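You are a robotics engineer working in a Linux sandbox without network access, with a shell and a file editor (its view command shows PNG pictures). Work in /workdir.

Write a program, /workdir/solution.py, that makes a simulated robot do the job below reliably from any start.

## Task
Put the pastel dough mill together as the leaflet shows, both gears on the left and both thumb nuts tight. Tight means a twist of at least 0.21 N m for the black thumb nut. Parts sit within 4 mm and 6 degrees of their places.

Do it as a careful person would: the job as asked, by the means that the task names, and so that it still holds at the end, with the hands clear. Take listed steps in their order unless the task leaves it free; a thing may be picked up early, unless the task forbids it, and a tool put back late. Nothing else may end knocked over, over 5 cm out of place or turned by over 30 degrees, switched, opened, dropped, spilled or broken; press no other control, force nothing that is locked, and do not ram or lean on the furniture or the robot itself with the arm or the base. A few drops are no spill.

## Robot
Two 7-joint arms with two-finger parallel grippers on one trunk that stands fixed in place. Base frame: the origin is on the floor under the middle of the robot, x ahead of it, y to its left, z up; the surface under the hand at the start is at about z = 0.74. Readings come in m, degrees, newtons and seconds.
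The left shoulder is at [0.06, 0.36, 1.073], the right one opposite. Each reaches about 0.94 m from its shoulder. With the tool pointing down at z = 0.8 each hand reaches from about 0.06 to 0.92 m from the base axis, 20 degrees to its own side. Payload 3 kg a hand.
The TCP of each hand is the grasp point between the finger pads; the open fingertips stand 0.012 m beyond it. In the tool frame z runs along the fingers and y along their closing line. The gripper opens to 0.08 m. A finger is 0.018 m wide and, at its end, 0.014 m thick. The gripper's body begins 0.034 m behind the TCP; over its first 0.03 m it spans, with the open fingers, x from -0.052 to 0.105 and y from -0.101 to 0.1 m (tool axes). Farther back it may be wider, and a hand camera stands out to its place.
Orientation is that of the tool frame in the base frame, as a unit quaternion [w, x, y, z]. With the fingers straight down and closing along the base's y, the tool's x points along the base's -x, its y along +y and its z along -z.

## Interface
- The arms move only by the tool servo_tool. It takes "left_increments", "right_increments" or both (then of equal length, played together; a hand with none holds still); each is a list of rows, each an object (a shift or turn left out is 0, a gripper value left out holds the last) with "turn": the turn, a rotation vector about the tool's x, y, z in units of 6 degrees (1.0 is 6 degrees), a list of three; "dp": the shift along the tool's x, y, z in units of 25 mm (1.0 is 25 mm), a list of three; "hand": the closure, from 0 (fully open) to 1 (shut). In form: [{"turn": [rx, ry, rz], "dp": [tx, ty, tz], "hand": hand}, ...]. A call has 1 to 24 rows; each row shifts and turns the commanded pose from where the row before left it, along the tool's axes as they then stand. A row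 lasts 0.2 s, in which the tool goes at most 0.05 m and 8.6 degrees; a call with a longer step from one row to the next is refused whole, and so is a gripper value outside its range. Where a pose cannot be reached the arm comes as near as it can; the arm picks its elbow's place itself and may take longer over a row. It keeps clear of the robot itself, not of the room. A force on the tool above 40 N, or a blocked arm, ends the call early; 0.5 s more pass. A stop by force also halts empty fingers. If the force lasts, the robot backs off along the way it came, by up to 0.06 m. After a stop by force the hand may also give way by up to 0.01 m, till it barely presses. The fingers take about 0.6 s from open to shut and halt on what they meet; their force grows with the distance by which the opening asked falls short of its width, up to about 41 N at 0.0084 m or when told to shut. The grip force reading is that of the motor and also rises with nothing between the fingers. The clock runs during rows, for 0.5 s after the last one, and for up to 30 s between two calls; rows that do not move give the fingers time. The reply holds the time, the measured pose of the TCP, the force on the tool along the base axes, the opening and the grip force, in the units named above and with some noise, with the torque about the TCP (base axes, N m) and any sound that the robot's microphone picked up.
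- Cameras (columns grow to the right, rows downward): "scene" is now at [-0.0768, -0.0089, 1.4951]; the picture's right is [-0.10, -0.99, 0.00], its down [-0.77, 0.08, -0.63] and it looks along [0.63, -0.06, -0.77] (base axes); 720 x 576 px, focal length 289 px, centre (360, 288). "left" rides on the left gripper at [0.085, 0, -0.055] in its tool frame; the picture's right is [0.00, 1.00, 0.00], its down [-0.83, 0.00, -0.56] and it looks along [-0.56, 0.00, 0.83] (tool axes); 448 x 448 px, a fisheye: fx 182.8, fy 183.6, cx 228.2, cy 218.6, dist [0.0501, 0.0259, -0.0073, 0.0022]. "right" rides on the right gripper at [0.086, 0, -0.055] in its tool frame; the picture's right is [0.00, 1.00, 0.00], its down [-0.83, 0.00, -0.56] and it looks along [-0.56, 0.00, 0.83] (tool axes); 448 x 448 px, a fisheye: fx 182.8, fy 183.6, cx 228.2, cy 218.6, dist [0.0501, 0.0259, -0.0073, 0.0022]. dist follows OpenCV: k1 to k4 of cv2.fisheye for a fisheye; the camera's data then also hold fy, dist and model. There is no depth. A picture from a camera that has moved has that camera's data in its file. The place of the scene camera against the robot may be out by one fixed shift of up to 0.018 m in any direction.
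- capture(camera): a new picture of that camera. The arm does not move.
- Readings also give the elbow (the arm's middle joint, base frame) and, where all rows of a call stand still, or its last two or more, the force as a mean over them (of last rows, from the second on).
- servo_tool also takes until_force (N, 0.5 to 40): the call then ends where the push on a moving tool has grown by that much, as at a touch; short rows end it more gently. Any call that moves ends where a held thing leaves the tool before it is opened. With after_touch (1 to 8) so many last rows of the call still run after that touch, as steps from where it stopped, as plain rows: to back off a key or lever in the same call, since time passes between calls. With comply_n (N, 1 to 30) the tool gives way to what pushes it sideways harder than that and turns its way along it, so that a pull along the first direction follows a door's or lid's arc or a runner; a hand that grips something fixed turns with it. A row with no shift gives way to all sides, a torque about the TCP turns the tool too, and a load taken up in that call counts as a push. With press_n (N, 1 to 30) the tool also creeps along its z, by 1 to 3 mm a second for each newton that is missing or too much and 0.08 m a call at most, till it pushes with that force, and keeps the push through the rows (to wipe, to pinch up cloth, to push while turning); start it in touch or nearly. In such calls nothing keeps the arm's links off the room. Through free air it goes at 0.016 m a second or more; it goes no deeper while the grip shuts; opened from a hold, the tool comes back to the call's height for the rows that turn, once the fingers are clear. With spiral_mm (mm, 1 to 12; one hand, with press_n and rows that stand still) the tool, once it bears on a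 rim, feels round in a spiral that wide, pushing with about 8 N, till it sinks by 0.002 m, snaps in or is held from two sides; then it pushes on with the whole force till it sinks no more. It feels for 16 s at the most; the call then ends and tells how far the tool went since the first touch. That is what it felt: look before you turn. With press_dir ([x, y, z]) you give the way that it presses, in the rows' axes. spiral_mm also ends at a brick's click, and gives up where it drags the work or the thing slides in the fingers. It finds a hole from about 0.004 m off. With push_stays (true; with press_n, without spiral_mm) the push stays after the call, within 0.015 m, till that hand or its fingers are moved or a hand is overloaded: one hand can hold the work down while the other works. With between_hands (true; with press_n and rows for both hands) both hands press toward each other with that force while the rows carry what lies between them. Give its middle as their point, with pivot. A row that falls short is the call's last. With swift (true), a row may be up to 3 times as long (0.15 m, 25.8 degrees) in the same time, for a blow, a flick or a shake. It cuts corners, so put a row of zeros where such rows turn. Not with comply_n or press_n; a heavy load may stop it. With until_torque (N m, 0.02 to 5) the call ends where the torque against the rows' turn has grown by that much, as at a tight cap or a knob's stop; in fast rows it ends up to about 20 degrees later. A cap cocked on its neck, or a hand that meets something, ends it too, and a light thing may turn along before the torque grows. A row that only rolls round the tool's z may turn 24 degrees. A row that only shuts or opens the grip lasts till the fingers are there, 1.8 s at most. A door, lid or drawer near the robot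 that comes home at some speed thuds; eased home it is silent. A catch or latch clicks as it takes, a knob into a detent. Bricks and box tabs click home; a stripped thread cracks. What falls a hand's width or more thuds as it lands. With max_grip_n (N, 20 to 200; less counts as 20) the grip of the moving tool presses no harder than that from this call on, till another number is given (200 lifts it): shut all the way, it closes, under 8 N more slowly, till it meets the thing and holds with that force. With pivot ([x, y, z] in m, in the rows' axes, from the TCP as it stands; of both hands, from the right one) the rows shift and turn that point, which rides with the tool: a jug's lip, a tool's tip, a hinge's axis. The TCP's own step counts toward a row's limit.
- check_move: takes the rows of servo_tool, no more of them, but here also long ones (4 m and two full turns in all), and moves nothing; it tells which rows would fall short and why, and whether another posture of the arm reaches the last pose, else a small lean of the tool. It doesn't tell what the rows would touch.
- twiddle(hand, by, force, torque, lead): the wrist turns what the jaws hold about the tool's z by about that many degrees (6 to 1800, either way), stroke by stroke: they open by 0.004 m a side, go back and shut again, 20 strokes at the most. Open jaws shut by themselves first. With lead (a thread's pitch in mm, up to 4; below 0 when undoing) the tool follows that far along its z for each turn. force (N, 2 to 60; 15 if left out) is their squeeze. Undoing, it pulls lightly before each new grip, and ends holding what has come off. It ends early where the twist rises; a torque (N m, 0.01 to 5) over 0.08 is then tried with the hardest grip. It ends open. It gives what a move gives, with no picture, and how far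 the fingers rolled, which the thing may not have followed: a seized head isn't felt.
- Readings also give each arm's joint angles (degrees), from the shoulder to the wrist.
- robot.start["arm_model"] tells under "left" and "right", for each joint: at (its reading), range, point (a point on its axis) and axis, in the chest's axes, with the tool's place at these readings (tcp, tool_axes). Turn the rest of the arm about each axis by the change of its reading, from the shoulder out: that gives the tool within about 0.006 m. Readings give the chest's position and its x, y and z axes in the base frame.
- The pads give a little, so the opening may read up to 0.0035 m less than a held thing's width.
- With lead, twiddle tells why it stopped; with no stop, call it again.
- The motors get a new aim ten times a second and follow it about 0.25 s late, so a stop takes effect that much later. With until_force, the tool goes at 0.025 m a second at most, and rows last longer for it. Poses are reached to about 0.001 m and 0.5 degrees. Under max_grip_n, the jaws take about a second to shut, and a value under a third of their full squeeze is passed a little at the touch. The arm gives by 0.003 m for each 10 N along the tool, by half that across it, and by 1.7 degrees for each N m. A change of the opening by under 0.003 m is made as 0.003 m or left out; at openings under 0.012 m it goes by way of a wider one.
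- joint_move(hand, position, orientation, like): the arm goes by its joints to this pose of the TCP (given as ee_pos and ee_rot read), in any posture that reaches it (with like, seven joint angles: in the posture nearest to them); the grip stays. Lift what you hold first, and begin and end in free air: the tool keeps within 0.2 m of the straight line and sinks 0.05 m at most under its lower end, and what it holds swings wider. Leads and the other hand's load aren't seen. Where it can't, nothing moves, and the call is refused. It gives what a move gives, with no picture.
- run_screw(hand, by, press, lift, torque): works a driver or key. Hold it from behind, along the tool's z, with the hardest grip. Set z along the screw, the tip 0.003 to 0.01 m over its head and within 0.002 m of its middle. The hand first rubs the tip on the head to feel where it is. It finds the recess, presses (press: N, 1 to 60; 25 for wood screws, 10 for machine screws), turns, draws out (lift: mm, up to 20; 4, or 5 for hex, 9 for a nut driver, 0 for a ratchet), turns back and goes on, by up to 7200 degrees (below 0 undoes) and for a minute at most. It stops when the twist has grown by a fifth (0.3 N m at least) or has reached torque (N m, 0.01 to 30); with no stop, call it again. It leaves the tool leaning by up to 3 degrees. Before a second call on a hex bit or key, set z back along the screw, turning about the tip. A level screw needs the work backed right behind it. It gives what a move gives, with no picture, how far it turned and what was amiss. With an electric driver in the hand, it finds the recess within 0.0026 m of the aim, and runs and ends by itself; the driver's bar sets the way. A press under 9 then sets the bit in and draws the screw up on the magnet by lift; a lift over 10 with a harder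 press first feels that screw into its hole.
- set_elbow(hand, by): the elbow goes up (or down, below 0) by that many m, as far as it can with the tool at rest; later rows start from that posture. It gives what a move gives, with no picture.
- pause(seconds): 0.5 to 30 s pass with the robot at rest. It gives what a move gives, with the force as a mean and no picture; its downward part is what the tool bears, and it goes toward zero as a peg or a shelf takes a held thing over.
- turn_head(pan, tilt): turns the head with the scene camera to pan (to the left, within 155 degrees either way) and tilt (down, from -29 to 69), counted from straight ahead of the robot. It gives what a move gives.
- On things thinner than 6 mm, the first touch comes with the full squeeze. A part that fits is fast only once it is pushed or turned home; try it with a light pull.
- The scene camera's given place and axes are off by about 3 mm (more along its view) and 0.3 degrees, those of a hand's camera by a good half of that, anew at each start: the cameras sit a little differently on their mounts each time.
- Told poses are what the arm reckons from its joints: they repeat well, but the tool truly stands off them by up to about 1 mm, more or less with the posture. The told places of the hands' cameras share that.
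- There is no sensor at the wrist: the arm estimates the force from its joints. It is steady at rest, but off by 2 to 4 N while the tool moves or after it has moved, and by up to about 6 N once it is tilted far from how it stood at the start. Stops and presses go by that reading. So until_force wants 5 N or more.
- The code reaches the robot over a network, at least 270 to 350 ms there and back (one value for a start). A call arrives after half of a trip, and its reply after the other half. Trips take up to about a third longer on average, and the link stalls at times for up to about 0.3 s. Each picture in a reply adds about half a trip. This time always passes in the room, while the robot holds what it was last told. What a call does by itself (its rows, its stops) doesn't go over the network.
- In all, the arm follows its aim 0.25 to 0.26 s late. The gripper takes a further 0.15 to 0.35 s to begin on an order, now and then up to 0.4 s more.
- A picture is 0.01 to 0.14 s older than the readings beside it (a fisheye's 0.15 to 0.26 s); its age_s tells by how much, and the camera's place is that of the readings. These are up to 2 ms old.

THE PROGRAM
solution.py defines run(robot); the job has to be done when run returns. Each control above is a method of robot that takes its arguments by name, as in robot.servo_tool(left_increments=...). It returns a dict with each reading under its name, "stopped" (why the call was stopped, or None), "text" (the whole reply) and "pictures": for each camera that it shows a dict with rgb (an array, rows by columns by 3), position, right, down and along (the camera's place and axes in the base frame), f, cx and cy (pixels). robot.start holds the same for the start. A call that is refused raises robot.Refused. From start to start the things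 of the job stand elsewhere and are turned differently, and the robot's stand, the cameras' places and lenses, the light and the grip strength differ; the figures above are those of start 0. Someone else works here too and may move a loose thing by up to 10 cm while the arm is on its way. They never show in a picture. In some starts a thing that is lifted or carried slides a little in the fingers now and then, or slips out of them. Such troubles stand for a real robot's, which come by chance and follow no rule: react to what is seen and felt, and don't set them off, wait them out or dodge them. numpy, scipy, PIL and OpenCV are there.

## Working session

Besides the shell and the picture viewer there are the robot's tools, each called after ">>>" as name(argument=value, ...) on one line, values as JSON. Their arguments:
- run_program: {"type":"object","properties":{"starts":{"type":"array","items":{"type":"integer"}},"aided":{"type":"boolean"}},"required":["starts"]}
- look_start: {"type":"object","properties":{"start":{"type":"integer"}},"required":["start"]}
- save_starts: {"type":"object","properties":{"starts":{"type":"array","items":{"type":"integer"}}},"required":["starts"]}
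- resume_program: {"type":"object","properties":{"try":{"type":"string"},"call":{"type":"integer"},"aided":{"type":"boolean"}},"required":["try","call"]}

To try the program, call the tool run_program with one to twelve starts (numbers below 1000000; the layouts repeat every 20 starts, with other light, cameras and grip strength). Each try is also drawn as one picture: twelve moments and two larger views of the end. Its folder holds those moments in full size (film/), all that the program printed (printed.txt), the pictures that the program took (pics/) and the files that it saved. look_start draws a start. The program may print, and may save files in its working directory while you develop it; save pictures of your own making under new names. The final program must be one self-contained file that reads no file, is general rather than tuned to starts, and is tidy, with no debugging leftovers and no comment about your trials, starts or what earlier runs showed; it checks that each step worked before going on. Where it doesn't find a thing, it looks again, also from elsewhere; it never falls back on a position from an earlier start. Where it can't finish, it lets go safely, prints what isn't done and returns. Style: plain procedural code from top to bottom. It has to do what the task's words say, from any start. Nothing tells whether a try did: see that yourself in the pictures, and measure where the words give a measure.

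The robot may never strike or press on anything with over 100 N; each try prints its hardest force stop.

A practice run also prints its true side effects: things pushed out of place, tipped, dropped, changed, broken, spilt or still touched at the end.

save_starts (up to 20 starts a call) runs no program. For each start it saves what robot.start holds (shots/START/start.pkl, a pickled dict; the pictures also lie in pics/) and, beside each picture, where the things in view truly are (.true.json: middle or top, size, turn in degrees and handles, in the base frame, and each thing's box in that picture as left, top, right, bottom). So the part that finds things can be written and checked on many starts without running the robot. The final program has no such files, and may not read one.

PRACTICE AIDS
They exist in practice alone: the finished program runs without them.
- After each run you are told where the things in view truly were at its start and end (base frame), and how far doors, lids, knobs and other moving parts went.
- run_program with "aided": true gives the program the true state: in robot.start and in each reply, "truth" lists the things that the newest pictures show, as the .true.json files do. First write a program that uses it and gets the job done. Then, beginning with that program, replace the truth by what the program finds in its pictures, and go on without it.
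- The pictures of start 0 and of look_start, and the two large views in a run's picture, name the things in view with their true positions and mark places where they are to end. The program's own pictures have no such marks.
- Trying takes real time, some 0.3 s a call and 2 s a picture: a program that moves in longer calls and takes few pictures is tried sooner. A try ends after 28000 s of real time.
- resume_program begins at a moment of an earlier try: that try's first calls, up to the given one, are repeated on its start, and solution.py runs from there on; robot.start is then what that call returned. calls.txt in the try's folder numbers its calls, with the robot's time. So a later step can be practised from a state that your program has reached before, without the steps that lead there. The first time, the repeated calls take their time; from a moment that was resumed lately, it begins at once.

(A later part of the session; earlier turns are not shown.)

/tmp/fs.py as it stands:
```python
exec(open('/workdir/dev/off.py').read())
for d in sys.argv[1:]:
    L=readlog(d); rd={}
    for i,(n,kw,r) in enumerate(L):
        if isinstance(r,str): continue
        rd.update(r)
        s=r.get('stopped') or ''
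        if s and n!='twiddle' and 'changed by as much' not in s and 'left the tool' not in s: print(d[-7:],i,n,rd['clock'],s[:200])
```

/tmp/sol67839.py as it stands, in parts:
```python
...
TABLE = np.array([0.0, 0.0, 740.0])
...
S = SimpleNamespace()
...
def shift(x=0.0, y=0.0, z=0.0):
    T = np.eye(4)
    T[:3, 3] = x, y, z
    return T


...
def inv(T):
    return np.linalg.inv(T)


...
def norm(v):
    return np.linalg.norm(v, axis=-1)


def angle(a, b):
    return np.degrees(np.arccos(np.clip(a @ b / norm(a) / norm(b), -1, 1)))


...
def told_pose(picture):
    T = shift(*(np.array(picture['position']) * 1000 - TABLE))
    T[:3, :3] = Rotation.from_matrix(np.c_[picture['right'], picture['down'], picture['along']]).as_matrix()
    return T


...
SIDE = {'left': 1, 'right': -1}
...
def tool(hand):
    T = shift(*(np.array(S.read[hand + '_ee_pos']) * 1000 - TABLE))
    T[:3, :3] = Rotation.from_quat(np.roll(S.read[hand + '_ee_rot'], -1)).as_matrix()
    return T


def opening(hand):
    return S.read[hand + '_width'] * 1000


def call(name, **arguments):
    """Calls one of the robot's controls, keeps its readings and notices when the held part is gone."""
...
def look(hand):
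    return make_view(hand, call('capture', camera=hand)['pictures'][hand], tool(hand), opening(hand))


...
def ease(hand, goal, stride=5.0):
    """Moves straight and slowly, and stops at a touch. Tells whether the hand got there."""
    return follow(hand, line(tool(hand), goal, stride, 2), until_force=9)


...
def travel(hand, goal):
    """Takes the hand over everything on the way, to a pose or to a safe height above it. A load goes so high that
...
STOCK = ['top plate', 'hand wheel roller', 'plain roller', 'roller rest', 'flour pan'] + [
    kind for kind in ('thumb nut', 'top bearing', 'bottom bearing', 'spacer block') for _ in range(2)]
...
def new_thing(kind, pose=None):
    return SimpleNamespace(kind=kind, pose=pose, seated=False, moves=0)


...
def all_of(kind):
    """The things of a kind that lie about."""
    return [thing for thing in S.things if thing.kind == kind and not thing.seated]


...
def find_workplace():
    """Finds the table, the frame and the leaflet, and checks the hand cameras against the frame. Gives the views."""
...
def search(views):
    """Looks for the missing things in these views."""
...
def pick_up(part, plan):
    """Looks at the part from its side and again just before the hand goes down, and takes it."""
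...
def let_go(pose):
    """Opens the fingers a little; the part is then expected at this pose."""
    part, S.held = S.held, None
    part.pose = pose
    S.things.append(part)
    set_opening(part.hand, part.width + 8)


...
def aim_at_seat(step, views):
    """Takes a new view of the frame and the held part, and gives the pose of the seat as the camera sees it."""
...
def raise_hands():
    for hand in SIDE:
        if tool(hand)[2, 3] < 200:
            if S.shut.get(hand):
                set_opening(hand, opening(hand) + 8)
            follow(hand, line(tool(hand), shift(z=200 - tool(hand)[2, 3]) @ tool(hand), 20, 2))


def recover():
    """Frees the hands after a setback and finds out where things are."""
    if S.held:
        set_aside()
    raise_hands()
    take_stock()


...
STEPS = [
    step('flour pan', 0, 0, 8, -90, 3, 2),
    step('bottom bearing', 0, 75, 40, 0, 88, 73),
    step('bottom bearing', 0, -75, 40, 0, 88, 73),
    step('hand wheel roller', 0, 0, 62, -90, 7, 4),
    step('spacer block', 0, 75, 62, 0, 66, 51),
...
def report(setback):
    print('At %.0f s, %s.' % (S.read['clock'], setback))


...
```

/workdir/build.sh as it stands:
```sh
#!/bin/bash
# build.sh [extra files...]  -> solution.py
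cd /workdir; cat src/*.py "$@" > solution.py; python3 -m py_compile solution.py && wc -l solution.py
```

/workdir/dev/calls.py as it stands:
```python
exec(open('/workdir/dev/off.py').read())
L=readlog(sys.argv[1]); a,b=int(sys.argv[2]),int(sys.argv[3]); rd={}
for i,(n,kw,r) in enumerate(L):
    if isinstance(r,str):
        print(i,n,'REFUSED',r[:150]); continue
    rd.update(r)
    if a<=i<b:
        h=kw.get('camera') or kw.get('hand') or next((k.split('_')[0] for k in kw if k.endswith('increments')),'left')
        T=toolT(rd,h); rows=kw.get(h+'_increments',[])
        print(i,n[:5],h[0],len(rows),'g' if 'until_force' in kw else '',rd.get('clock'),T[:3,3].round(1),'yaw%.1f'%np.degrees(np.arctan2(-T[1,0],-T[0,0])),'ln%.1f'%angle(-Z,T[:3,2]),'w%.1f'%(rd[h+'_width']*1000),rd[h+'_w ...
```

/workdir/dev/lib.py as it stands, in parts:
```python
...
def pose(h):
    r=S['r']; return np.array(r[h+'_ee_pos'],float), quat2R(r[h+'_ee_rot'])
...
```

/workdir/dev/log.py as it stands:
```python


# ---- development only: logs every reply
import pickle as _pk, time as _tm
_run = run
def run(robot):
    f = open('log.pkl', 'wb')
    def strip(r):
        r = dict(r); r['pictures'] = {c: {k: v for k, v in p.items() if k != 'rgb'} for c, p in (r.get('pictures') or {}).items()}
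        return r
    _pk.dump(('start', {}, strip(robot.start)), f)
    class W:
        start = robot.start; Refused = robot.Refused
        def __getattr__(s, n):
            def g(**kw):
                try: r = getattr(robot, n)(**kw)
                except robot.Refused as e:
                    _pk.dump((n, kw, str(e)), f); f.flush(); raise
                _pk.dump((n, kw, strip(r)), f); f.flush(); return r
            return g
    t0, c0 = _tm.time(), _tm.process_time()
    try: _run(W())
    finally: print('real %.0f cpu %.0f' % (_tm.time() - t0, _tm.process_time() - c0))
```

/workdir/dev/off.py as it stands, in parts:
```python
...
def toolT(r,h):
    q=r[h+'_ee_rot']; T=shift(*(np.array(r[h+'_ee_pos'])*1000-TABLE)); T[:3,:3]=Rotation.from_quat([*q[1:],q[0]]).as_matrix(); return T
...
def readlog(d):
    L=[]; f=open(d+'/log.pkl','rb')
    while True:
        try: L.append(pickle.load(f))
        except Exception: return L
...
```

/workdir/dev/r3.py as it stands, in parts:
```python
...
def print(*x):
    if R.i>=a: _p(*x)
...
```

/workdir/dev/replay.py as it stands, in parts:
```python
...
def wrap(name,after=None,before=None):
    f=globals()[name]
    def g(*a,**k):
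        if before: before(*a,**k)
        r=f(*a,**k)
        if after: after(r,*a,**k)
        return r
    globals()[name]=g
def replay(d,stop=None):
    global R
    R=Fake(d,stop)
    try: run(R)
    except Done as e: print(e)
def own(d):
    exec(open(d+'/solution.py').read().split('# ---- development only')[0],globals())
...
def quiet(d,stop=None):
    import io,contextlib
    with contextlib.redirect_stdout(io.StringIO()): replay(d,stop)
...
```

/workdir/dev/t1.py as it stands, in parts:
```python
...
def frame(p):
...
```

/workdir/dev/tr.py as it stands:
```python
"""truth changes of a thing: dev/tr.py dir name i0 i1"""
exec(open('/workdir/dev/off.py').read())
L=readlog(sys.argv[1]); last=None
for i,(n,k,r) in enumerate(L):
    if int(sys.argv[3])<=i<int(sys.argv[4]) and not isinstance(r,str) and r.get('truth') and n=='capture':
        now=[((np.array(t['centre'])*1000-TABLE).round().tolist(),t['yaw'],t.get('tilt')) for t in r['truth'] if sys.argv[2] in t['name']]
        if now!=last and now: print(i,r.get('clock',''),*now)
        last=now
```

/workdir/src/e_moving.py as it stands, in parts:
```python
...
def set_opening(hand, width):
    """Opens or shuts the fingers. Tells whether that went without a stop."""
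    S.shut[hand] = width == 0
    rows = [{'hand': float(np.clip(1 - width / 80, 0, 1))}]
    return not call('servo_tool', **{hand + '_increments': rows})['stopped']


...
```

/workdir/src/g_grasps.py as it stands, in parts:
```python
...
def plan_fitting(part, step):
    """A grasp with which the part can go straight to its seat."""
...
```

```bash
cd /workdir; python3 dev/r3.py runs/018_start99 1040 1623; python3 dev/tr.py runs/018_start99 'nut' 380 650 | cut -c1-200
```

```text
At 1064 s, the thumb nut slipped out of the fingers.
424 plan thumb nut right cost 4.7 lean 42 grasp [ 3. -0. 21.] move [ 250.6 -294.3   15.6] yaw 137.4 up [-0.  1.  0.]
429   match thumb nut 0.38 [ 248.1 -292.    15.5] yaw 58.9 up [ 1. -0. -0.]
429 lose thumb nut [ 250.6 -294.3   15.6] yaw -132.6 up [ 1. -0.  0.]
At 1107 s, not everything lies where it was seen.
439 plan thumb nut left cost 9.3 lean 6 grasp [ 0.  0. 18.] move [ 258.5 -267.    15.2] yaw 8.1 up [-0.  1.  0.]
444   match thumb nut 0.50 [ 256.3 -266.9   15.2] yaw 113.9 up [1. 0. 0.]
444 lose thumb nut [ 258.5 -267.    15.2] yaw 98.1 up [ 1. -0.  0.]
At 1145 s, not everything lies where it was seen.
452 plan thumb nut left cost 9.3 lean 6 grasp [ 0.  0. 18.] move [ 259.3 -267.3   15.2] yaw 95.4 up [1. 0. 0.]
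457   match thumb nut 0.45 [ 263.1 -264.8   15.3] yaw 87.3 up [ 1. -0.  0.]
457 lose thumb nut [ 259.3 -267.3   15.2] yaw 95.4 up [ 1. -0.  0.]
At 1174 s, not everything lies where it was seen.
465 plan thumb nut left cost 9.0 lean 28 grasp [ 0.  0. 18.] move [ 260.5 -270.9    9.9] yaw 3.3 up [-0.    0.93  0.37]
470   match thumb nut 0.47 [ 265.5 -264.6   10. ] yaw 76.8 up [0.93 0.   0.37]
470 lose thumb nut [ 260.5 -270.9    9.9] yaw 93.3 up [0.93 0.   0.37]
At 1203 s, not everything lies where it was seen.
480 plan thumb nut right cost 3.8 lean 50 grasp [ 5. -0. 25.] move [ 252.4 -295.1   15.7] yaw 143.8 up [-0.  1. -0.]
485   match thumb nut 0.47 [ 263.2 -293.2   15.7] yaw 74.3 up [ 1.  0. -0.]
485 lose thumb nut [ 252.4 -295.1   15.7] yaw 53.8 up [ 1. -0. -0.]
At 1245 s, not everything lies where it was seen.
497 plan thumb nut right cost 3.9 lean 50 grasp [ 5. -0. 25.] move [ 253.6 -296.4   15.6] yaw 146.0 up [0. 1. 0.]
502   match thumb nut 0.48 [ 255.2 -296.6   15.5] yaw 70.6 up [ 1.  0. -0.]
502 lose thumb nut [ 253.6 -296.4   15.6] yaw -124.0 up [1. 0. 0.]
At 1294 s, not everything lies where it was seen.
512 plan thumb nut left cost 3.9 lean 26 grasp [ 4.  0. 20.] move [ 252.7 -295.4   15.6] yaw 141.8 up [-0.  1. -0.]
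524 lose thumb nut [ 255.2 -295.1   15.7] yaw 57.3 up [ 1. -0. -0.]
At 1346 s, the fingers did not get the thumb nut as planned.
533 plan thumb nut left cost 9.2 lean 6 grasp [ 0.  0. 18.] move [ 260.8 -268.5   15.4] yaw -1.9 up [-0.  1.  0.]
539   match thumb nut 0.48 [ 264.7 -269.9   15.5] yaw -102.4 up [ 1. -0. -0.]
539 lose thumb nut [ 260.8 -268.5   15.4] yaw 88.1 up [ 1. -0.  0.]
At 1383 s, not everything lies where it was seen.
547 plan thumb nut left cost 9.3 lean 6 grasp [ 0.  0. 18.] move [ 260.1 -268.3   15.2] yaw -0.1 up [-0.  1.  0.]
552   match thumb nut 0.50 [ 257.6 -267.5   15.2] yaw 108.9 up [ 1. -0.  0.]
564 plan thumb nut left cost 7.9 lean 28 grasp [ 0.  0. 18.] move [ 300.  -268.4    9.8] yaw 90.0 up [0.93 0.   0.37]
569   match thumb nut 0.39 [ 305.7 -276.4    9.9] yaw 79.8 up [0.93 0.   0.37]
569 lose thumb nut [ 300.  -268.4    9.8] yaw 90.0 up [0.93 0.   0.37]
At 1445 s, not everything lies where it was seen.
577 plan thumb nut left cost 15.3 lean 28 grasp [-5.  0.  9.] move [ 304.1 -299.    24.9] yaw -38.5 up [-0. -0. -1.]
582   match thumb nut 0.44 [ 307.6 -296.    24.8] yaw -83.5 up [-0.  0. -1.]
582 lose thumb nut [ 304.1 -299.    24.9] yaw -83.5 up [-0.  0. -1.]
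At 1475 s, not everything lies where it was seen.
590 plan thumb nut left cost 8.2 lean 6 grasp [ 0.  0. 18.] move [ 305.4 -283.9   15.3] yaw -5.6 up [-0.  1.  0.]
595   match thumb nut 0.53 [ 309.6 -284.1   15. ] yaw 68.9 up [1. 0. 0.]
601 lose thumb nut [ 309.6 -284.1   15. ] yaw 68.9 up [1. 0. 0.]
At 1514 s, the fingers did not get the thumb nut as planned.
610 plan thumb nut left cost 8.3 lean 6 grasp [ 0.  0. 18.] move [ 300.9 -279.6   15.3] yaw 3.9 up [0. 1. 0.]
615   match thumb nut 0.50 [ 305.4 -279.5   15.4] yaw 85.2 up [1. 0. 0.]
621 lose thumb nut [ 305.4 -279.5   15.4] yaw 85.2 up [1. 0. 0.]
At 1556 s, the fingers did not get the thumb nut as planned.
630 plan thumb nut left cost 7.0 lean 4 grasp [ 4.  0. 20.] move [ 299.3 -281.3    9.8] yaw 13.3 up [-0.    0.93  0.37]
635   match thumb nut 0.53 [ 291.6 -279.1    9.9] yaw 120.3 up [0.93 0.   0.37]
Not done: thumb nut
380  ([436.0, 25.0, 153.0], -166.0, 0) ([255.0, -331.0, 12.0], 74.0, 0)
383  ([436.0, 25.0, 149.0], 13.0, 0) ([255.0, -331.0, 12.0], 74.0, 0)
386  ([436.0, 25.0, 148.0], 102.0, 0) ([255.0, -331.0, 12.0], 74.0, 0)
412  ([436.0, 25.0, 148.0], 102.0, 0) ([255.0, -331.0, 13.0], 74.0, 0)
417  ([436.0, 25.0, 148.0], 102.0, 0) ([263.0, -284.0, 15.0], -108.0, 90)
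524  ([436.0, 25.0, 148.0], 102.0, 0) ([262.0, -285.0, 15.0], -122.0, 89)
528  ([436.0, 25.0, 148.0], 102.0, 0) ([262.0, -284.0, 15.0], -121.0, 90)
558  ([436.0, 25.0, 148.0], 102.0, 0) ([264.0, -283.0, 16.0], -122.0, 87)
566  ([436.0, 25.0, 148.0], 102.0, 0) ([305.0, -300.0, 14.0], -174.0, 69)
601  ([436.0, 25.0, 148.0], 102.0, 0) ([305.0, -297.0, 17.0], -113.0, 90)
605  ([436.0, 25.0, 148.0], 102.0, 0) ([304.0, -297.0, 15.0], -112.0, 90)
621  ([436.0, 25.0, 148.0], 102.0, 0) ([304.0, -294.0, 15.0], -98.0, 89)
625  ([436.0, 25.0, 148.0], 102.0, 0) ([304.0, -293.0, 15.0], -94.0, 90)
641  ([436.0, 25.0, 148.0], 102.0, 0) ([302.0, -294.0, 16.0], -93.0, 90)
```

```bash
cd /workdir; python3 /tmp/fs.py runs/018*; python3 dev/r3.py runs/018_start82 215 300;  python3 dev/r3.py runs/018_start89 235 310; python3 dev/r3.py runs/018_start89 800 1000
```

```text
89 plan bottom bearing left cost 1.6 lean 0 grasp [ 0.  0. 15.] move [516.4 176.6   0.6] yaw -9.9 up [0. 0. 1.]
100 lose bottom bearing [516.5 176.6   0.7] yaw -10.1 up [0. 0. 1.]
At 245 s, the fingers did not get the bottom bearing as planned.
108   match spacer block 0.52 [331.5 301.8   1.1] yaw 3.7 up [ 0. -0.  1.]
109 plan bottom bearing left cost 2.4 lean 16 grasp [ 0.  0. 19.] direct [456.2 183.1   0.6] yaw 173.8 up [0. 0. 1.]
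end
93 plan bottom bearing left cost 1.7 lean 0 grasp [ 0.  0. 19.] direct [524.1 320.8   0.5] yaw -13.6 up [0. 0. 1.]
104 lose bottom bearing [523.5 320.9   0.6] yaw -14.1 up [ 0. -0.  1.]
At 261 s, the fingers did not get the bottom bearing as planned.
113 plan bottom bearing left cost 0.0 lean 0 grasp [ 0.  0. 19.] direct [550.3 270.6   0.1] yaw 167.1 up [-0.  0.  1.]
end
377   stop left miss [0.8 0.  6.6] [0.8, -1.4, 0.5] at [-20.9  74.9 168.6]
390 lose thumb nut [536.3  74.7 133.1] yaw -0.1 up [-0. -0.  1.]
At 857 s, the thumb nut has left its stud.
398 plan thumb nut left cost 0.2 lean 0 grasp [ 0.  0. 23.] direct [ 402.3 -170.1    0.6] yaw 15.1 up [-0. -0.  1.]
417   stop left miss [0.5 0.5 5.5] [1.9, 0.8, -0.3] at [-21.8  75.4 167.5]
end
```

```bash
cd /workdir; python3 dev/calls.py runs/018_start89 362 400; python3 dev/tr.py runs/018_start89 'nut' 340 500 | cut -c1-200; python3 dev/r3.py runs/018_start99 1040 1150 417 419 421 426 429 444 >/dev/null; cp viz/a.png viz/b.png
```

```text
362 captu l 0  809.0 [ 458.1 -161.8  103.6] yaw175.3 ln0.2 w50.8 [-0.1, 0.0, -0.8]  
363 servo l 6 g 812.0 [ 457.5 -161.9   73.9] yaw175.0 ln0.2 w50.8 [0.5, -1.6, -0.9]  
364 servo l 8 g 814.6 [ 457.  -161.2   36.2] yaw175.0 ln0.2 w50.8 [-0.8, -0.4, 0.0]  
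365 servo l 3 g 816.1 [ 457.6 -161.2   28.5] yaw175.4 ln0.3 w50.8 [-0.9, -0.3, 0.0]  
366 servo l 3 g 817.6 [ 457.2 -161.1   23.7] yaw174.8 ln0.2 w50.8 [-0.1, 0.2, -0.6]  
367 servo l 1  819.7 [ 457.2 -161.4   23.9] yaw174.8 ln0.2 w30.4 [0.9, 0.9, -1.1]  
368 captu l 0  819.7 [ 457.2 -161.4   23.9] yaw174.8 ln0.2 w30.4 [0.9, 0.9, -1.1]  
369 servo l 24  826.2 [523.6   3.2 185.6] yaw-56.5 ln0.4 w30.4 [-1.0, 0.0, -1.1]  
370 servo l 13  829.8 [535.8  74.8 196.2] yaw-0.2 ln0.4 w30.4 [0.4, -0.8, -0.9]  
371 captu l 0  829.8 [535.8  74.8 196.2] yaw-0.2 ln0.4 w30.4 [0.4, -0.8, -0.9]  
372 servo l 1 g 831.6 [536.3  74.7 196.3] yaw0.1 ln0.4 w30.4 [0.2, -1.0, -0.3]  
373 servo l 5 g 833.5 [536.4  74.6 175.3] yaw0.1 ln0.4 w30.4 [-0.2, -0.9, 0.9]  
374 captu l 0  833.5 [536.4  74.6 175.3] yaw0.1 ln0.4 w30.4 [-0.2, -0.9, 0.9]  
375 servo l 1 g 835.3 [536.1  74.7 172.4] yaw-0.3 ln0.5 w30.4 [-0.3, -0.7, 0.1]  
376 servo l 2 g 836.6 [537.5  74.5 168.6] yaw-0.5 ln0.4 w31.0 [-0.7, -1.7, 0.1]  
377 servo l 7 g 838.5 [537.3  74.5 168.3] yaw0.1 ln0.3 w30.7 [0.8, -1.4, 0.5] ft hand): the force on the tool changed by as much as w 
378 servo l 1  840.0 [537.3  74.4 168.2] yaw0.1 ln0.3 w38.6 [0.9, -1.5, 0.2]  
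379 twidd l 0  844.0 [537.3  74.4 168.2] yaw0.1 ln0.3 w0.0 [1.0, -1.5, 0.2] nd hold nothing 
380 servo l 1 g 845.0 [536.   74.3 164. ] yaw0.1 ln0.1 w0.0 [0.3, -1.7, 0.4]  
381 captu l 0  845.0 [536.   74.3 164. ] yaw0.1 ln0.1 w0.0 [0.3, -1.7, 0.4]  
382 twidd l 0  848.1 [536.1  74.3 164.1] yaw0.1 ln0.1 w0.0 [0.3, -1.7, 0.3] nd hold nothing 
383 servo l 1 g 849.1 [536.1  74.3 164.1] yaw0.1 ln0.1 w0.0 [0.4, -1.7, 0.3]  
384 captu l 0  849.1 [536.1  74.3 164.1] yaw0.1 ln0.1 w0.0 [0.4, -1.7, 0.3]  
385 twidd l 0  852.1 [536.1  74.3 164.1] yaw0.1 ln0.1 w0.0 [0.3, -1.8, 0.2] nd hold nothing 
386 servo l 1 g 853.2 [536.   75.3 164. ] yaw0.1 ln0.1 w0.0 [-0.1, -1.2, 0.0]  
387 captu l 0  853.2 [536.   75.3 164. ] yaw0.1 ln0.1 w0.0 [-0.1, -1.2, 0.0]  
388 twidd l 0  856.2 [536.   75.3 164. ] yaw0.1 ln0.1 w0.0 [0.0, -1.2, 0.0] nd hold nothing 
389 servo l 1 g 857.3 [537.   74.4 164. ] yaw0.1 ln0.1 w0.0 [-0.7, -0.7, -0.4]  
390 captu l 0  857.3 [537.   74.4 164. ] yaw0.1 ln0.1 w0.0 [-0.7, -0.7, -0.4]  
391 servo l 2  859.2 [536.4  74.9 200. ] yaw0.1 ln0.1 w0.0 [-1.6, 0.1, -0.7]  
392 servo l 9  861.9 [536.7  74.2 191.1] yaw34.0 ln0.3 w0.0 [0.1, -0.5, -0.3]  
393 captu l 0  861.9 [536.7  74.2 191.1] yaw34.0 ln0.3 w0.0 [0.1, -0.5, -0.3]  
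394 servo l 19  867.3 [536.7  75.  190.1] yaw-76.0 ln0.4 w0.0 [-0.3, -0.1, 0.5]  
395 captu l 0  867.3 [536.7  75.  190.1] yaw-76.0 ln0.4 w0.0 [-0.3, -0.1, 0.5]  
396 servo l 19  872.8 [536.2  74.5 190. ] yaw174.3 ln0.3 w0.0 [0.0, -1.3, -2.0]  
397 captu l 0  872.8 [536.2  74.5 190. ] yaw174.3 ln0.3 w0.0 [0.0, -1.3, -2.0]  
398 check l 7  872.8 [536.2  74.5 190. ] yaw174.3 ln0.3 w0.0 [0.0, -1.3, -2.0]  every row is in reach
399 servo l 19  879.7 [ 402.5 -169.7   98.8] yaw-74.9 ln0.5 w0.0 [-0.4, -0.1, -0.2]  
341  ([457.0, -161.0, 12.0], -79.0, 0) ([402.0, -170.0, 12.0], -12.0, 0)
368  ([457.0, -162.0, 13.0], -79.0, 0) ([402.0, -170.0, 12.0], -12.0, 0)
371  ([536.0, 75.0, 185.0], 106.0, 0) ([402.0, -170.0, 12.0], -12.0, 0)
374  ([536.0, 75.0, 164.0], 106.0, 0) ([402.0, -170.0, 12.0], -12.0, 0)
381  ([585.0, 222.0, 14.0], 153.0, 69) ([402.0, -170.0, 12.0], -12.0, 0)
409  ([585.0, 222.0, 14.0], 153.0, 69) ([402.0, -170.0, 13.0], -12.0, 0)
411  ([585.0, 222.0, 14.0], 153.0, 69) ([537.0, 73.0, 186.0], -28.0, 1)
414  ([585.0, 222.0, 14.0], 153.0, 69) ([536.0, 75.0, 165.0], -28.0, 0)
421  ([585.0, 222.0, 14.0], 153.0, 69) ([536.0, 75.0, 153.0], 115.0, 0)
424  ([585.0, 222.0, 14.0], 153.0, 69) ([536.0, 75.0, 149.0], -102.0, 0)
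427  ([585.0, 222.0, 14.0], 153.0, 69) ([536.0, 75.0, 148.0], -35.0, 0)
445  ([586.0, 221.0, 14.0], 153.0, 68) ([536.0, 75.0, 148.0], -35.0, 0)
453  ([581.0, 341.0, 12.0], -165.0, 0) ([536.0, 75.0, 148.0], -35.0, 0)
462  ([581.0, 341.0, 13.0], -165.0, 0) ([536.0, 75.0, 148.0], -35.0, 0)
465  ([580.0, -76.0, 186.0], -75.0, 0) ([536.0, 75.0, 148.0], -35.0, 0)
468  ([580.0, -75.0, 165.0], -75.0, 0) ([536.0, 75.0, 148.0], -35.0, 0)
475  ([580.0, -75.0, 152.0], -156.0, 0) ([536.0, 75.0, 148.0], -35.0, 0)
478  ([580.0, -75.0, 149.0], 34.0, 0) ([536.0, 75.0, 148.0], -35.0, 0)
481  ([580.0, -75.0, 148.0], -89.0, 0) ([536.0, 75.0, 148.0], -35.0, 0)
```

View /workdir/viz/b.png

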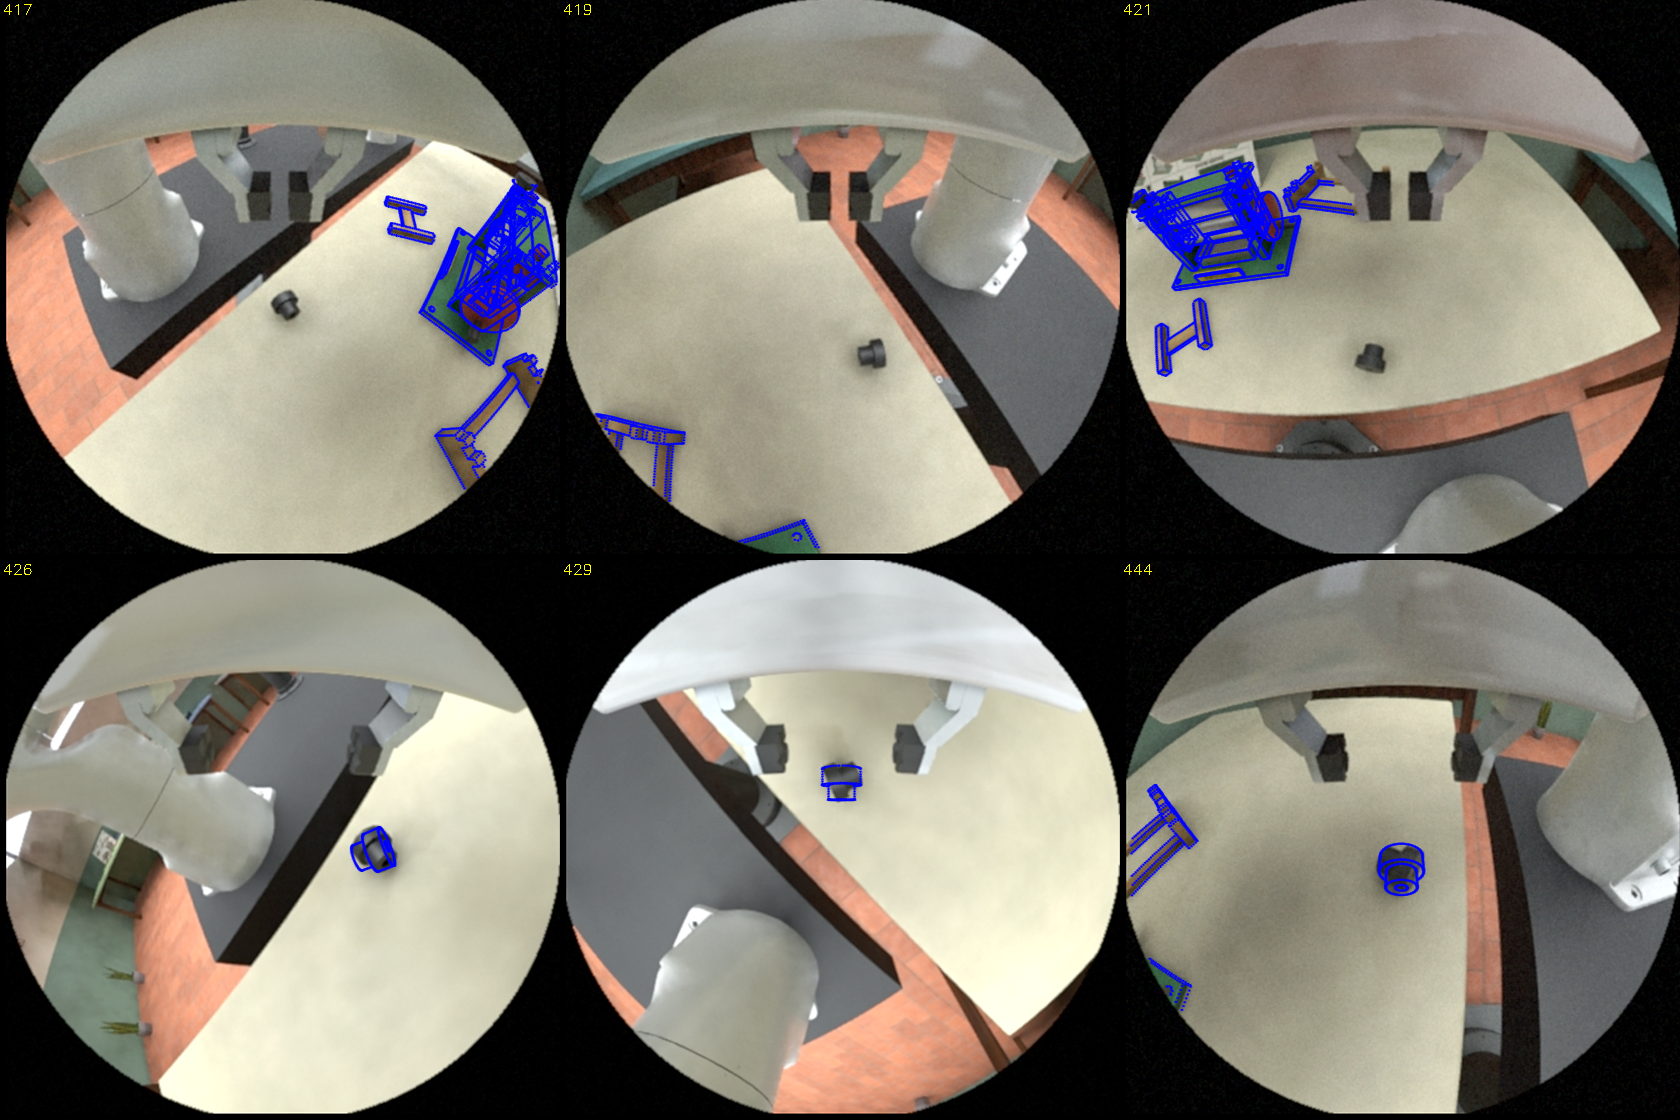

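```bash
cd /workdir; cat > /tmp/nut.py <<'EOF'
exec(open('/workdir/dev/replay.py').read())
for d in sys.argv[1:]:
    own(d); st={}
    def aim(r,step,views): st['seat']=r
    wrap('aim_at_seat',aim)
    def b(pose):
        p=S.held
        if p.kind!='thumb nut' or pose[2,3]<100: return
        T=tool(p.hand); P=inv(st['seat'])@T@p.grip
        prev=[(inv(st['seat'])@toolT(R.L[i][2],p.hand)@p.grip)[:3,3].round(1) for i in (R.i-2,R.i-1)]
        tw=R.L[R.i+2][2]
        print(d[-11:],R.i,p.hand[0],'rel',P[:3,3].round(1),'r %.1f'%norm(P[:2,3]),'tilt %.1f'%angle(Z,P[:3,2]),'before',*prev,'w %.1f'%opening(p.hand),S.read[p.hand+'_wrist_force'],'stop' if R.L[R.i][2].get('stopped') else '-',(tw.get('stopped') or '')[-25:] if isinstance(tw,dict) else tw,file=sys.stderr)
    wrap('let_go',None,b)
    quiet(d)
EOF
(python3 /tmp/nut.py runs/018_start{65,66,67,81,82,83} 2>/tmp/n1 & python3 /tmp/nut.py runs/018_start{88,89,93,95,96,99} 2>/tmp/n2; wait); cat /tmp/n1 /tmp/n2
```

```text
018_start65 351 l rel [ 0.1 -0.1  9.3] r 0.2 tilt 0.1 before [ 0.2 -0.2 13.6] [-0.1 -0.  10.8] w 30.4 [0.5, -0.7, 1.0] stop 
018_start65 388 l rel [ 0.2 -0.   8.8] r 0.2 tilt 0.4 before [ 0.5 -0.4 14.3] [-0.3  0.6 10.1] w 30.4 [0.7, -0.9, 0.6] stop 
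018_start66 369 l rel [-0.3 -0.3  9.8] r 0.4 tilt 0.4 before [ 0.   0.5 13.5] [ 0.  -0.9 10.9] w 31.0 [1.4, -0.8, -0.8] stop 
018_start66 408 r rel [-0.1 -0.3  9.2] r 0.3 tilt 0.1 before [-0.2  0.2 13.7] [-0.1 -0.2  9.8] w 31.2 [1.1, -1.1, 0.8] stop 
018_start67 410 r rel [ 0.2 -0.   8.8] r 0.2 tilt 0.3 before [ 0.1  0.3 13.6] [ 0.3 -0.  10.3] w 31.0 [1.5, 2.5, -0.1] stop 
018_start67 446 r rel [-0.1  0.1  8.9] r 0.1 tilt 0.3 before [ 0.3 -0.2 13.3] [ 0.2 -0.3 10.7] w 30.8 [0.4, -0.3, 0.8] stop 
018_start81 391 r rel [0.  0.3 9.5] r 0.3 tilt 0.1 before [ 0.3  0.4 13.8] [-0.2 -0.3 11.2] w 30.4 [-0.1, 0.6, 1.1] stop 
018_start81 431 r rel [ 0.2 -0.2  8.8] r 0.3 tilt 0.4 before [ 0.7 -0.3 14. ] [ 0.5  0.1 10.7] w 30.6 [0.8, 1.8, 0.8] stop 
018_start82 398 l rel [-0.3  0.1  9.4] r 0.3 tilt 0.2 before [ 0.1  0.1 12.5] [ 0.2 -0.1 10.9] w 30.6 [-0.1, -0.4, -0.9] stop 
018_start82 435 l rel [0.1 0.1 8.8] r 0.2 tilt 0.1 before [ 0.6  0.3 14.1] [ 0.4 -0.3 10.3] w 30.6 [0.5, 0.5, -2.4] stop 
018_start83 427 l rel [0.1 0.5 9.8] r 0.5 tilt 0.4 before [ 0.3 -0.5 13.8] [0.1 0.5 9.8] w 31.1 [-1.1, -0.9, 0.6] stop 
018_start83 465 l rel [ 0.5 -0.4 10.6] r 0.7 tilt 0.1 before [ 1.  -0.1 14.4] [ 0.5 -0.3 10.6] w 30.3 [-2.4, 2.7, -0.8] stop 
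018_start88 375 l rel [-0.2  0.2  9. ] r 0.3 tilt 0.3 before [-0.4 -0.3 14. ] [-0.2 -0.1  9.9] w 31.1 [0.7, -2.3, 0.7] stop 
018_start88 412 r rel [-0.4 -0.3  9.1] r 0.5 tilt 0.0 before [ 0.4  0.7 13.8] [-0.5  0.1 10.2] w 31.1 [0.5, -0.3, -2.1] stop 
018_start89 377 l rel [ 0.8  0.  10.1] r 0.8 tilt 0.0 before [-0.3  0.2 14.2] [ 0.9  0.  10.4] w 30.7 [0.8, -1.4, 0.5] stop re shut, and hold nothing
018_start89 417 l rel [0.5 0.5 9. ] r 0.7 tilt 0.1 before [ 0.5  0.3 13.9] [0.3 0.1 9.6] w 31.4 [1.9, 0.8, -0.3] stop 
018_start89 471 l rel [ 0.4 -0.   8.7] r 0.4 tilt 0.2 before [ 0.  -0.2 13.5] [-0.  -0.4 11.1] w 30.4 [1.0, -0.7, -0.3] stop 
018_start93 377 r rel [-0.   0.3  9.4] r 0.3 tilt 0.2 before [-0.   0.6 14. ] [ 0.2  0.7 10.6] w 31.4 [0.0, -0.5, 1.5] stop 
018_start93 427 r rel [-0.1 -0.3  8.9] r 0.3 tilt 0.4 before [ 0.2 -0.3 13.2] [ 0.3 -0.1 10.4] w 31.0 [1.6, 0.5, 0.3] stop 
018_start95 353 r rel [-0.3  0.2  9.4] r 0.3 tilt 0.1 before [-0.5  0.1 13.9] [-0.3  0.1 10.3] w 31.2 [-0.6, 0.5, 1.6] stop 
018_start95 389 r rel [ 0.1 -0.2  9.9] r 0.2 tilt 0.2 before [-0.2  0.2 14.3] [-0.4 -0.2 10.5] w 30.4 [-1.1, -0.9, 0.0] stop 
018_start96 369 l rel [-0.   0.2  8.9] r 0.2 tilt 0.4 before [-0.3  0.3 13.1] [-0.1 -0.  10.5] w 30.8 [-0.7, 0.8, 2.6] stop 
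018_start96 405 l rel [-0.1 -0.2  9.2] r 0.3 tilt 0.5 before [-0.6  0.5 13.3] [-0.6 -0.9 11.1] w 30.8 [0.8, -1.5, 1.4] stop 
018_start99 376 l rel [0.2 0.3 9.4] r 0.4 tilt 0.2 before [-0.5 -0.6 13.4] [-0.4  0.7 10.2] w 30.6 [-1.2, 1.1, 0.7] stop 
```

```bash
cd /workdir; cat dev/h_pan.py; python3 - <<'EOF'
exec(open('/workdir/dev/off.py').read())
L=readlog('runs/018_start89')
for i in (377,379,417,419,422,425): print(i,L[i][0],L[i][2]['text'][:900],'\n')
EOF
```

```text
# ---- development only: aims the pan badly the first time
STEPS = STEPS[:1]
_aim, _lower, _let, _n = aim_at_seat, lower_into, let_go, [0]
_offs = {(0.5247, 0.23, 1.0716): 1.5, (0.5114, 0.1258, 1.0662): -1.5, (0.5837, 0.2103, 1.0965): 2.2, (0.5483, 0.1973, 1.0556): -2.2, (0.5211, 0.1677, 1.1081): 3, (0.3341, 0.0378, 1.1387): -3, (0.5215, 0.2373, 1.1308): 2, (0.6092, 0.1348, 1.1009): -2}
def aim_at_seat(step, views):
    off = _offs[tuple(S.robot.start['left_ee_pos'])] * (_n[0] == 1 and len(views) < 2)
    seat = _aim(step, views); print('aim off', off); return seat @ shift(off)
def lower_into(step):
    _n[0] += 1; seat = _lower(step); h = S.held.hand
    print('depth %.1f' % (tool(h) @ S.held.grip @ inv(seat))[2, 3], S.read[h + '_wrist_force'], S.read[h + '_wrist_torque']); return seat
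_cs = check_seat
def check_seat(part, seat):
    try: _cs(part, seat)
    finally: print('seen', (inv(seat) @ part.pose)[:3, 3].round(1), turn_of(inv(seat) @ part.pose).round(1), [(t['centre'], t.get('tilt')) for t in S.read['truth'] if t['name'] == 'flour pan'])
377 servo_tool clock: 838.5
left_ee_pos: [0.5373, 0.0745, 0.9083]
left_ee_rot: [0.0, -0.001, 1.0, -0.003]
left_wrist_force: [0.8, -1.4, 0.5]
left_wrist_torque: [0.24, 0.07, -0.17]
left_width: 0.0307
left_finger_force: 37.2
left_joint angles: [65.2, 17.7, -34.5, 125.5, 15.9, 40.7, 19.9]
left_elbow: [0.1699, 0.234, 1.3531]
right_ee_pos: [0.4019, -0.6199, 1.0894]
right_ee_rot: [0.001, -0.002, 1.0, 0.001]
right_wrist_force: [0.1, 0.4, -0.4]
right_wrist_torque: [0.09, 0.07, -0.04]
right_width: 0.0472
right_finger_force: 0.0
right_joint angles: [41.5, -57.5, -61.7, 134.2, -48.1, 84.8, 2.0]
right_elbow: [-0.076, -0.577, 1.2758]
left joints allow a turn about the tool's z of: [240.0, -120.0]
chest position: [-0.0001, 0.0, 1.0728]
chest axes: [[1.0, 0.0, 0.0], [0.0, 1.0, 0.0], [0.0, 0.0, 1.0]]
head pan, tilt: [-2.4, 47.1]
stopped in row 5 (left hand): the force on the tool changed by as much as was asked; the c 

379 twiddle clock: 844.0
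left_ee_pos: [0.5373, 0.0744, 0.9082]
left_ee_rot: [0.0, -0.001, 1.0, -0.003]
left_wrist_force: [1.0, -1.5, 0.2]
left_mean force: [0.95, -1.47, 0.15]
left_wrist_torque: [0.23, 0.07, -0.16]
left_width: 0.0
left_finger_force: 28.5
left_joint angles: [65.2, 17.7, -34.5, 125.5, 15.9, 40.7, 19.9]
left_elbow: [0.1699, 0.234, 1.3531]
right_ee_pos: [0.4019, -0.6199, 1.0893]
right_ee_rot: [0.001, -0.002, 1.0, 0.001]
right_wrist_force: [0.0, 0.4, -0.4]
right_mean force: [0.04, 0.43, -0.39]
right_wrist_torque: [0.1, 0.06, -0.04]
right_width: 0.0472
right_finger_force: 0.1
right_joint angles: [41.5, -57.5, -61.7, 134.2, -48.1, 84.8, 2.0]
right_elbow: [-0.076, -0.577, 1.2758]
chest position: [-0.0001, 0.0, 1.0728]
chest axes: [[1.0, 0.0, 0.0], [0.0, 1.0, 0.0], [0.0, 0.0, 1.0]]
head pan, tilt: [-2.4, 47.1]
fingers rolled: 0.0
strokes: 0
stopped: the jaws are shut, and hold nothing 

417 servo_tool clock: 911.1
left_ee_pos: [0.5364, 0.075, 0.9072]
left_ee_rot: [0.003, 1.0, -0.002, -0.001]
left_wrist_force: [1.9, 0.8, -0.3]
left_wrist_torque: [0.04, 0.14, -0.15]
left_width: 0.0314
left_finger_force: 37.0
left_joint angles: [40.1, 14.7, -9.3, 126.0, 4.3, 39.4, -152.3]
left_elbow: [0.19, 0.2679, 1.3579]
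right_ee_pos: [0.4019, -0.6199, 1.0893]
right_ee_rot: [0.001, -0.002, 1.0, 0.001]
right_wrist_force: [-0.5, 0.1, -0.3]
right_wrist_torque: [0.09, -0.06, -0.01]
right_width: 0.0472
right_finger_force: 0.1
right_joint angles: [41.4, -57.3, -61.7, 134.3, -48.0, 84.7, 1.9]
right_elbow: [-0.0759, -0.576, 1.2761]
left joints allow a turn about the tool's z of: [60.0, -300.0]
chest position: [-0.0001, 0.0, 1.0728]
chest axes: [[1.0, 0.0, 0.0], [0.0, 1.0, 0.0], [0.0, 0.0, 1.0]]
head pan, tilt: [-2.4, 47.1]
stopped in row 3 (left hand): the force on the tool changed by as much as was asked; the 

419 twiddle clock: 977.1
left_ee_pos: [0.5357, 0.0751, 0.9044]
left_ee_rot: [-0.002, 0.939, -0.343, -0.001]
left_wrist_force: [-0.6, -0.5, -0.5]
left_mean force: [-0.59, -0.47, -0.51]
left_wrist_torque: [0.27, 0.0, -0.19]
left_width: 0.0485
left_finger_force: 0.0
left_joint angles: [-0.7, 17.5, 31.8, 125.7, -14.6, 40.4, -179.1]
left_elbow: [0.222, 0.319, 1.3531]
right_ee_pos: [0.4019, -0.62, 1.0893]
right_ee_rot: [0.001, -0.002, 1.0, 0.001]
right_wrist_force: [-0.9, 0.4, 0.0]
right_mean force: [-0.96, 0.36, 0.13]
right_wrist_torque: [0.04, -0.04, -0.09]
right_width: 0.0472
right_finger_force: 0.0
right_joint angles: [41.3, -57.2, -61.7, 134.3, -47.9, 84.6, 1.9]
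right_elbow: [-0.076, -0.5761, 1.277]
chest position: [-0.0001, 0.0, 1.0728]
chest axes: [[1.0, 0.0, 0.0], [0.0, 1.0, 0.0], [0.0, 0.0, 1.0]]
head pan, tilt: [-2.4, 47.1]
fingers rolled: 940.0
strokes: 6 

422 twiddle clock: 1043.9
left_ee_pos: [0.536, 0.0749, 0.9001]
left_ee_rot: [0.004, 0.764, -0.645, -0.007]
left_wrist_force: [-0.6, 1.2, 0.3]
left_mean force: [-0.53, 1.34, 0.17]
left_wrist_torque: [-0.11, 0.01, -0.25]
left_width: 0.0482
left_finger_force: 0.0
left_joint angles: [-22.9, 26.7, 54.7, 124.0, -30.8, 45.0, -208.6]
left_elbow: [0.256, 0.3702, 1.334]
right_ee_pos: [0.4019, -0.62, 1.0893]
right_ee_rot: [0.001, -0.002, 1.0, 0.001]
right_wrist_force: [-0.5, 0.1, -0.5]
right_mean force: [-0.39, 0.27, -0.46]
right_wrist_torque: [0.07, 0.06, -0.04]
right_width: 0.0472
right_finger_force: 0.1
right_joint angles: [41.2, -57.1, -61.7, 134.3, -47.9, 84.5, 1.8]
right_elbow: [-0.076, -0.5761, 1.277]
chest position: [-0.0001, 0.0, 1.0728]
chest axes: [[1.0, 0.0, 0.0], [0.0, 1.0, 0.0], [0.0, 0.0, 1.0]]
head pan, tilt: [-2.4, 47.1]
fingers rolled: 940.0
strokes: 6 

425 twiddle clock: 1091.9
left_ee_pos: [0.5358, 0.0748, 0.9039]
left_ee_rot: [0.0, 0.94, 0.342, -0.001]
left_wrist_force: [-0.8, 0.1, 0.2]
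left_mean force: [-0.87, 0.13, 0.23]
left_wrist_torque: [0.18, -0.04, -0.22]
left_width: 0.0485
left_finger_force: 0.2
left_joint angles: [-3.6, 18.1, 34.7, 125.7, -15.7, 40.4, -98.2]
left_elbow: [0.226, 0.3228, 1.3521]
right_ee_pos: [0.4019, -0.62, 1.0893]
right_ee_rot: [0.001, -0.002, 1.0, 0.001]
right_wrist_force: [-0.2, 0.5, -0.2]
right_mean force: [-0.16, 0.45, -0.18]
right_wrist_torque: [0.11, 0.05, -0.1]
right_width: 0.0472
right_finger_force: 0.1
right_joint angles: [41.2, -57.1, -61.7, 134.3, -47.8, 84.5, 1.8]
right_elbow: [-0.076, -0.575, 1.2781]
chest position: [-0.0001, 0.0, 1.0728]
chest axes: [[1.0, 0.0, 0.0], [0.0, 1.0, 0.0], [0.0, 0.0, 1.0]]
head pan, tilt: [-2.4, 47.1]
fingers rolled: 286.0
strokes: 5
stopped: the twist at the wrist rose to the t 
```

```bash
cd /workdir; cat > dev/h_nut.py <<'EOF'


# ---- development only: sets a nut on a stud with aim errors
def run(robot):
    S.robot, S.read, S.held, S.mishap = robot, dict(robot.start), None, False
    S.frame, S.things, S.missing = new_thing('frame'), [], [new_thing(kind) for kind in STOCK]
    S.rays, S.table_tone, S.shut, S.barred, S.bumps = {}, {}, {}, [], []
    S.mount = {hand: inv(tool(hand)) @ told_pose(robot.start['pictures'][hand]) for hand in SIDE}
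    search(find_workplace())
    rng = np.random.default_rng(int(robot.start['left_ee_pos'][0] * 1e4))
    for st in STEPS[-2:]:
        try:
            part, plan = next((p, pl) for p in all_of('thumb nut') for pl in [plan_fitting(p, st)] if pl)
            pick_up(part, plan)
            hand, views = part.hand, []
            travel(hand, S.frame.pose @ st.seat @ inv(part.grip))
            seat = aim_at_seat(st, views)
            goal = seat @ shift(z=st.thread) @ inv(part.grip)
            ease(hand, shift(z=10) @ goal)
            for size in ((0, 0.8, 1.3, 2) if st is STEPS[-2] else (1.0, 1.6, 0.4, 1.3)):
                seat = aim_at_seat(st, views)
                a = rng.uniform(0, 6.3)
                goal = shift(size * np.cos(a), size * np.sin(a)) @ seat @ shift(z=st.thread) @ inv(part.grip)
                rel = lambda: (inv(seat) @ tool(hand) @ part.grip)[:3, 3].round(1)
                all(ease(hand, shift(z=h) @ goal, s) for h, s in ((6, 5), (3, 3), (-4, 1)))
                first, t0 = rel(), S.read['clock']
                r = call('servo_tool', **{hand + '_increments': [{}] * 2}, press_n=8, spiral_mm=2.5)
                print(size, first, '->', rel(), S.read[hand + '_wrist_force'], '%.0fs' % (S.read['clock'] - t0), r['text'].split('head pan')[1].split('\n', 1)[1][:150].replace('\n', '|'))
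                if size == (2 if st is STEPS[-2] else 1.3):
                    break
                if not ease(hand, shift(z=9) @ tool(hand), 1.5):
                    print('held back', rel())
                    break
            let_go(seat @ shift(z=st.thread))
            call('pause', seconds=1)
            look(hand)
            print('left', [((np.array(t['centre']) * 1000 - TABLE - seat[:3, 3]).round(1).tolist(), t['tilt']) for t in S.read['truth'] if 'nut' in t['name'] and t['centre'][2] > 0.8])
            part.seated = True
            raise_hands()
        except Setback as e:
            report(e); recover()
EOF
./build.sh dev/h_nut.py dev/log.py
```

```text
1539 solution.py
```

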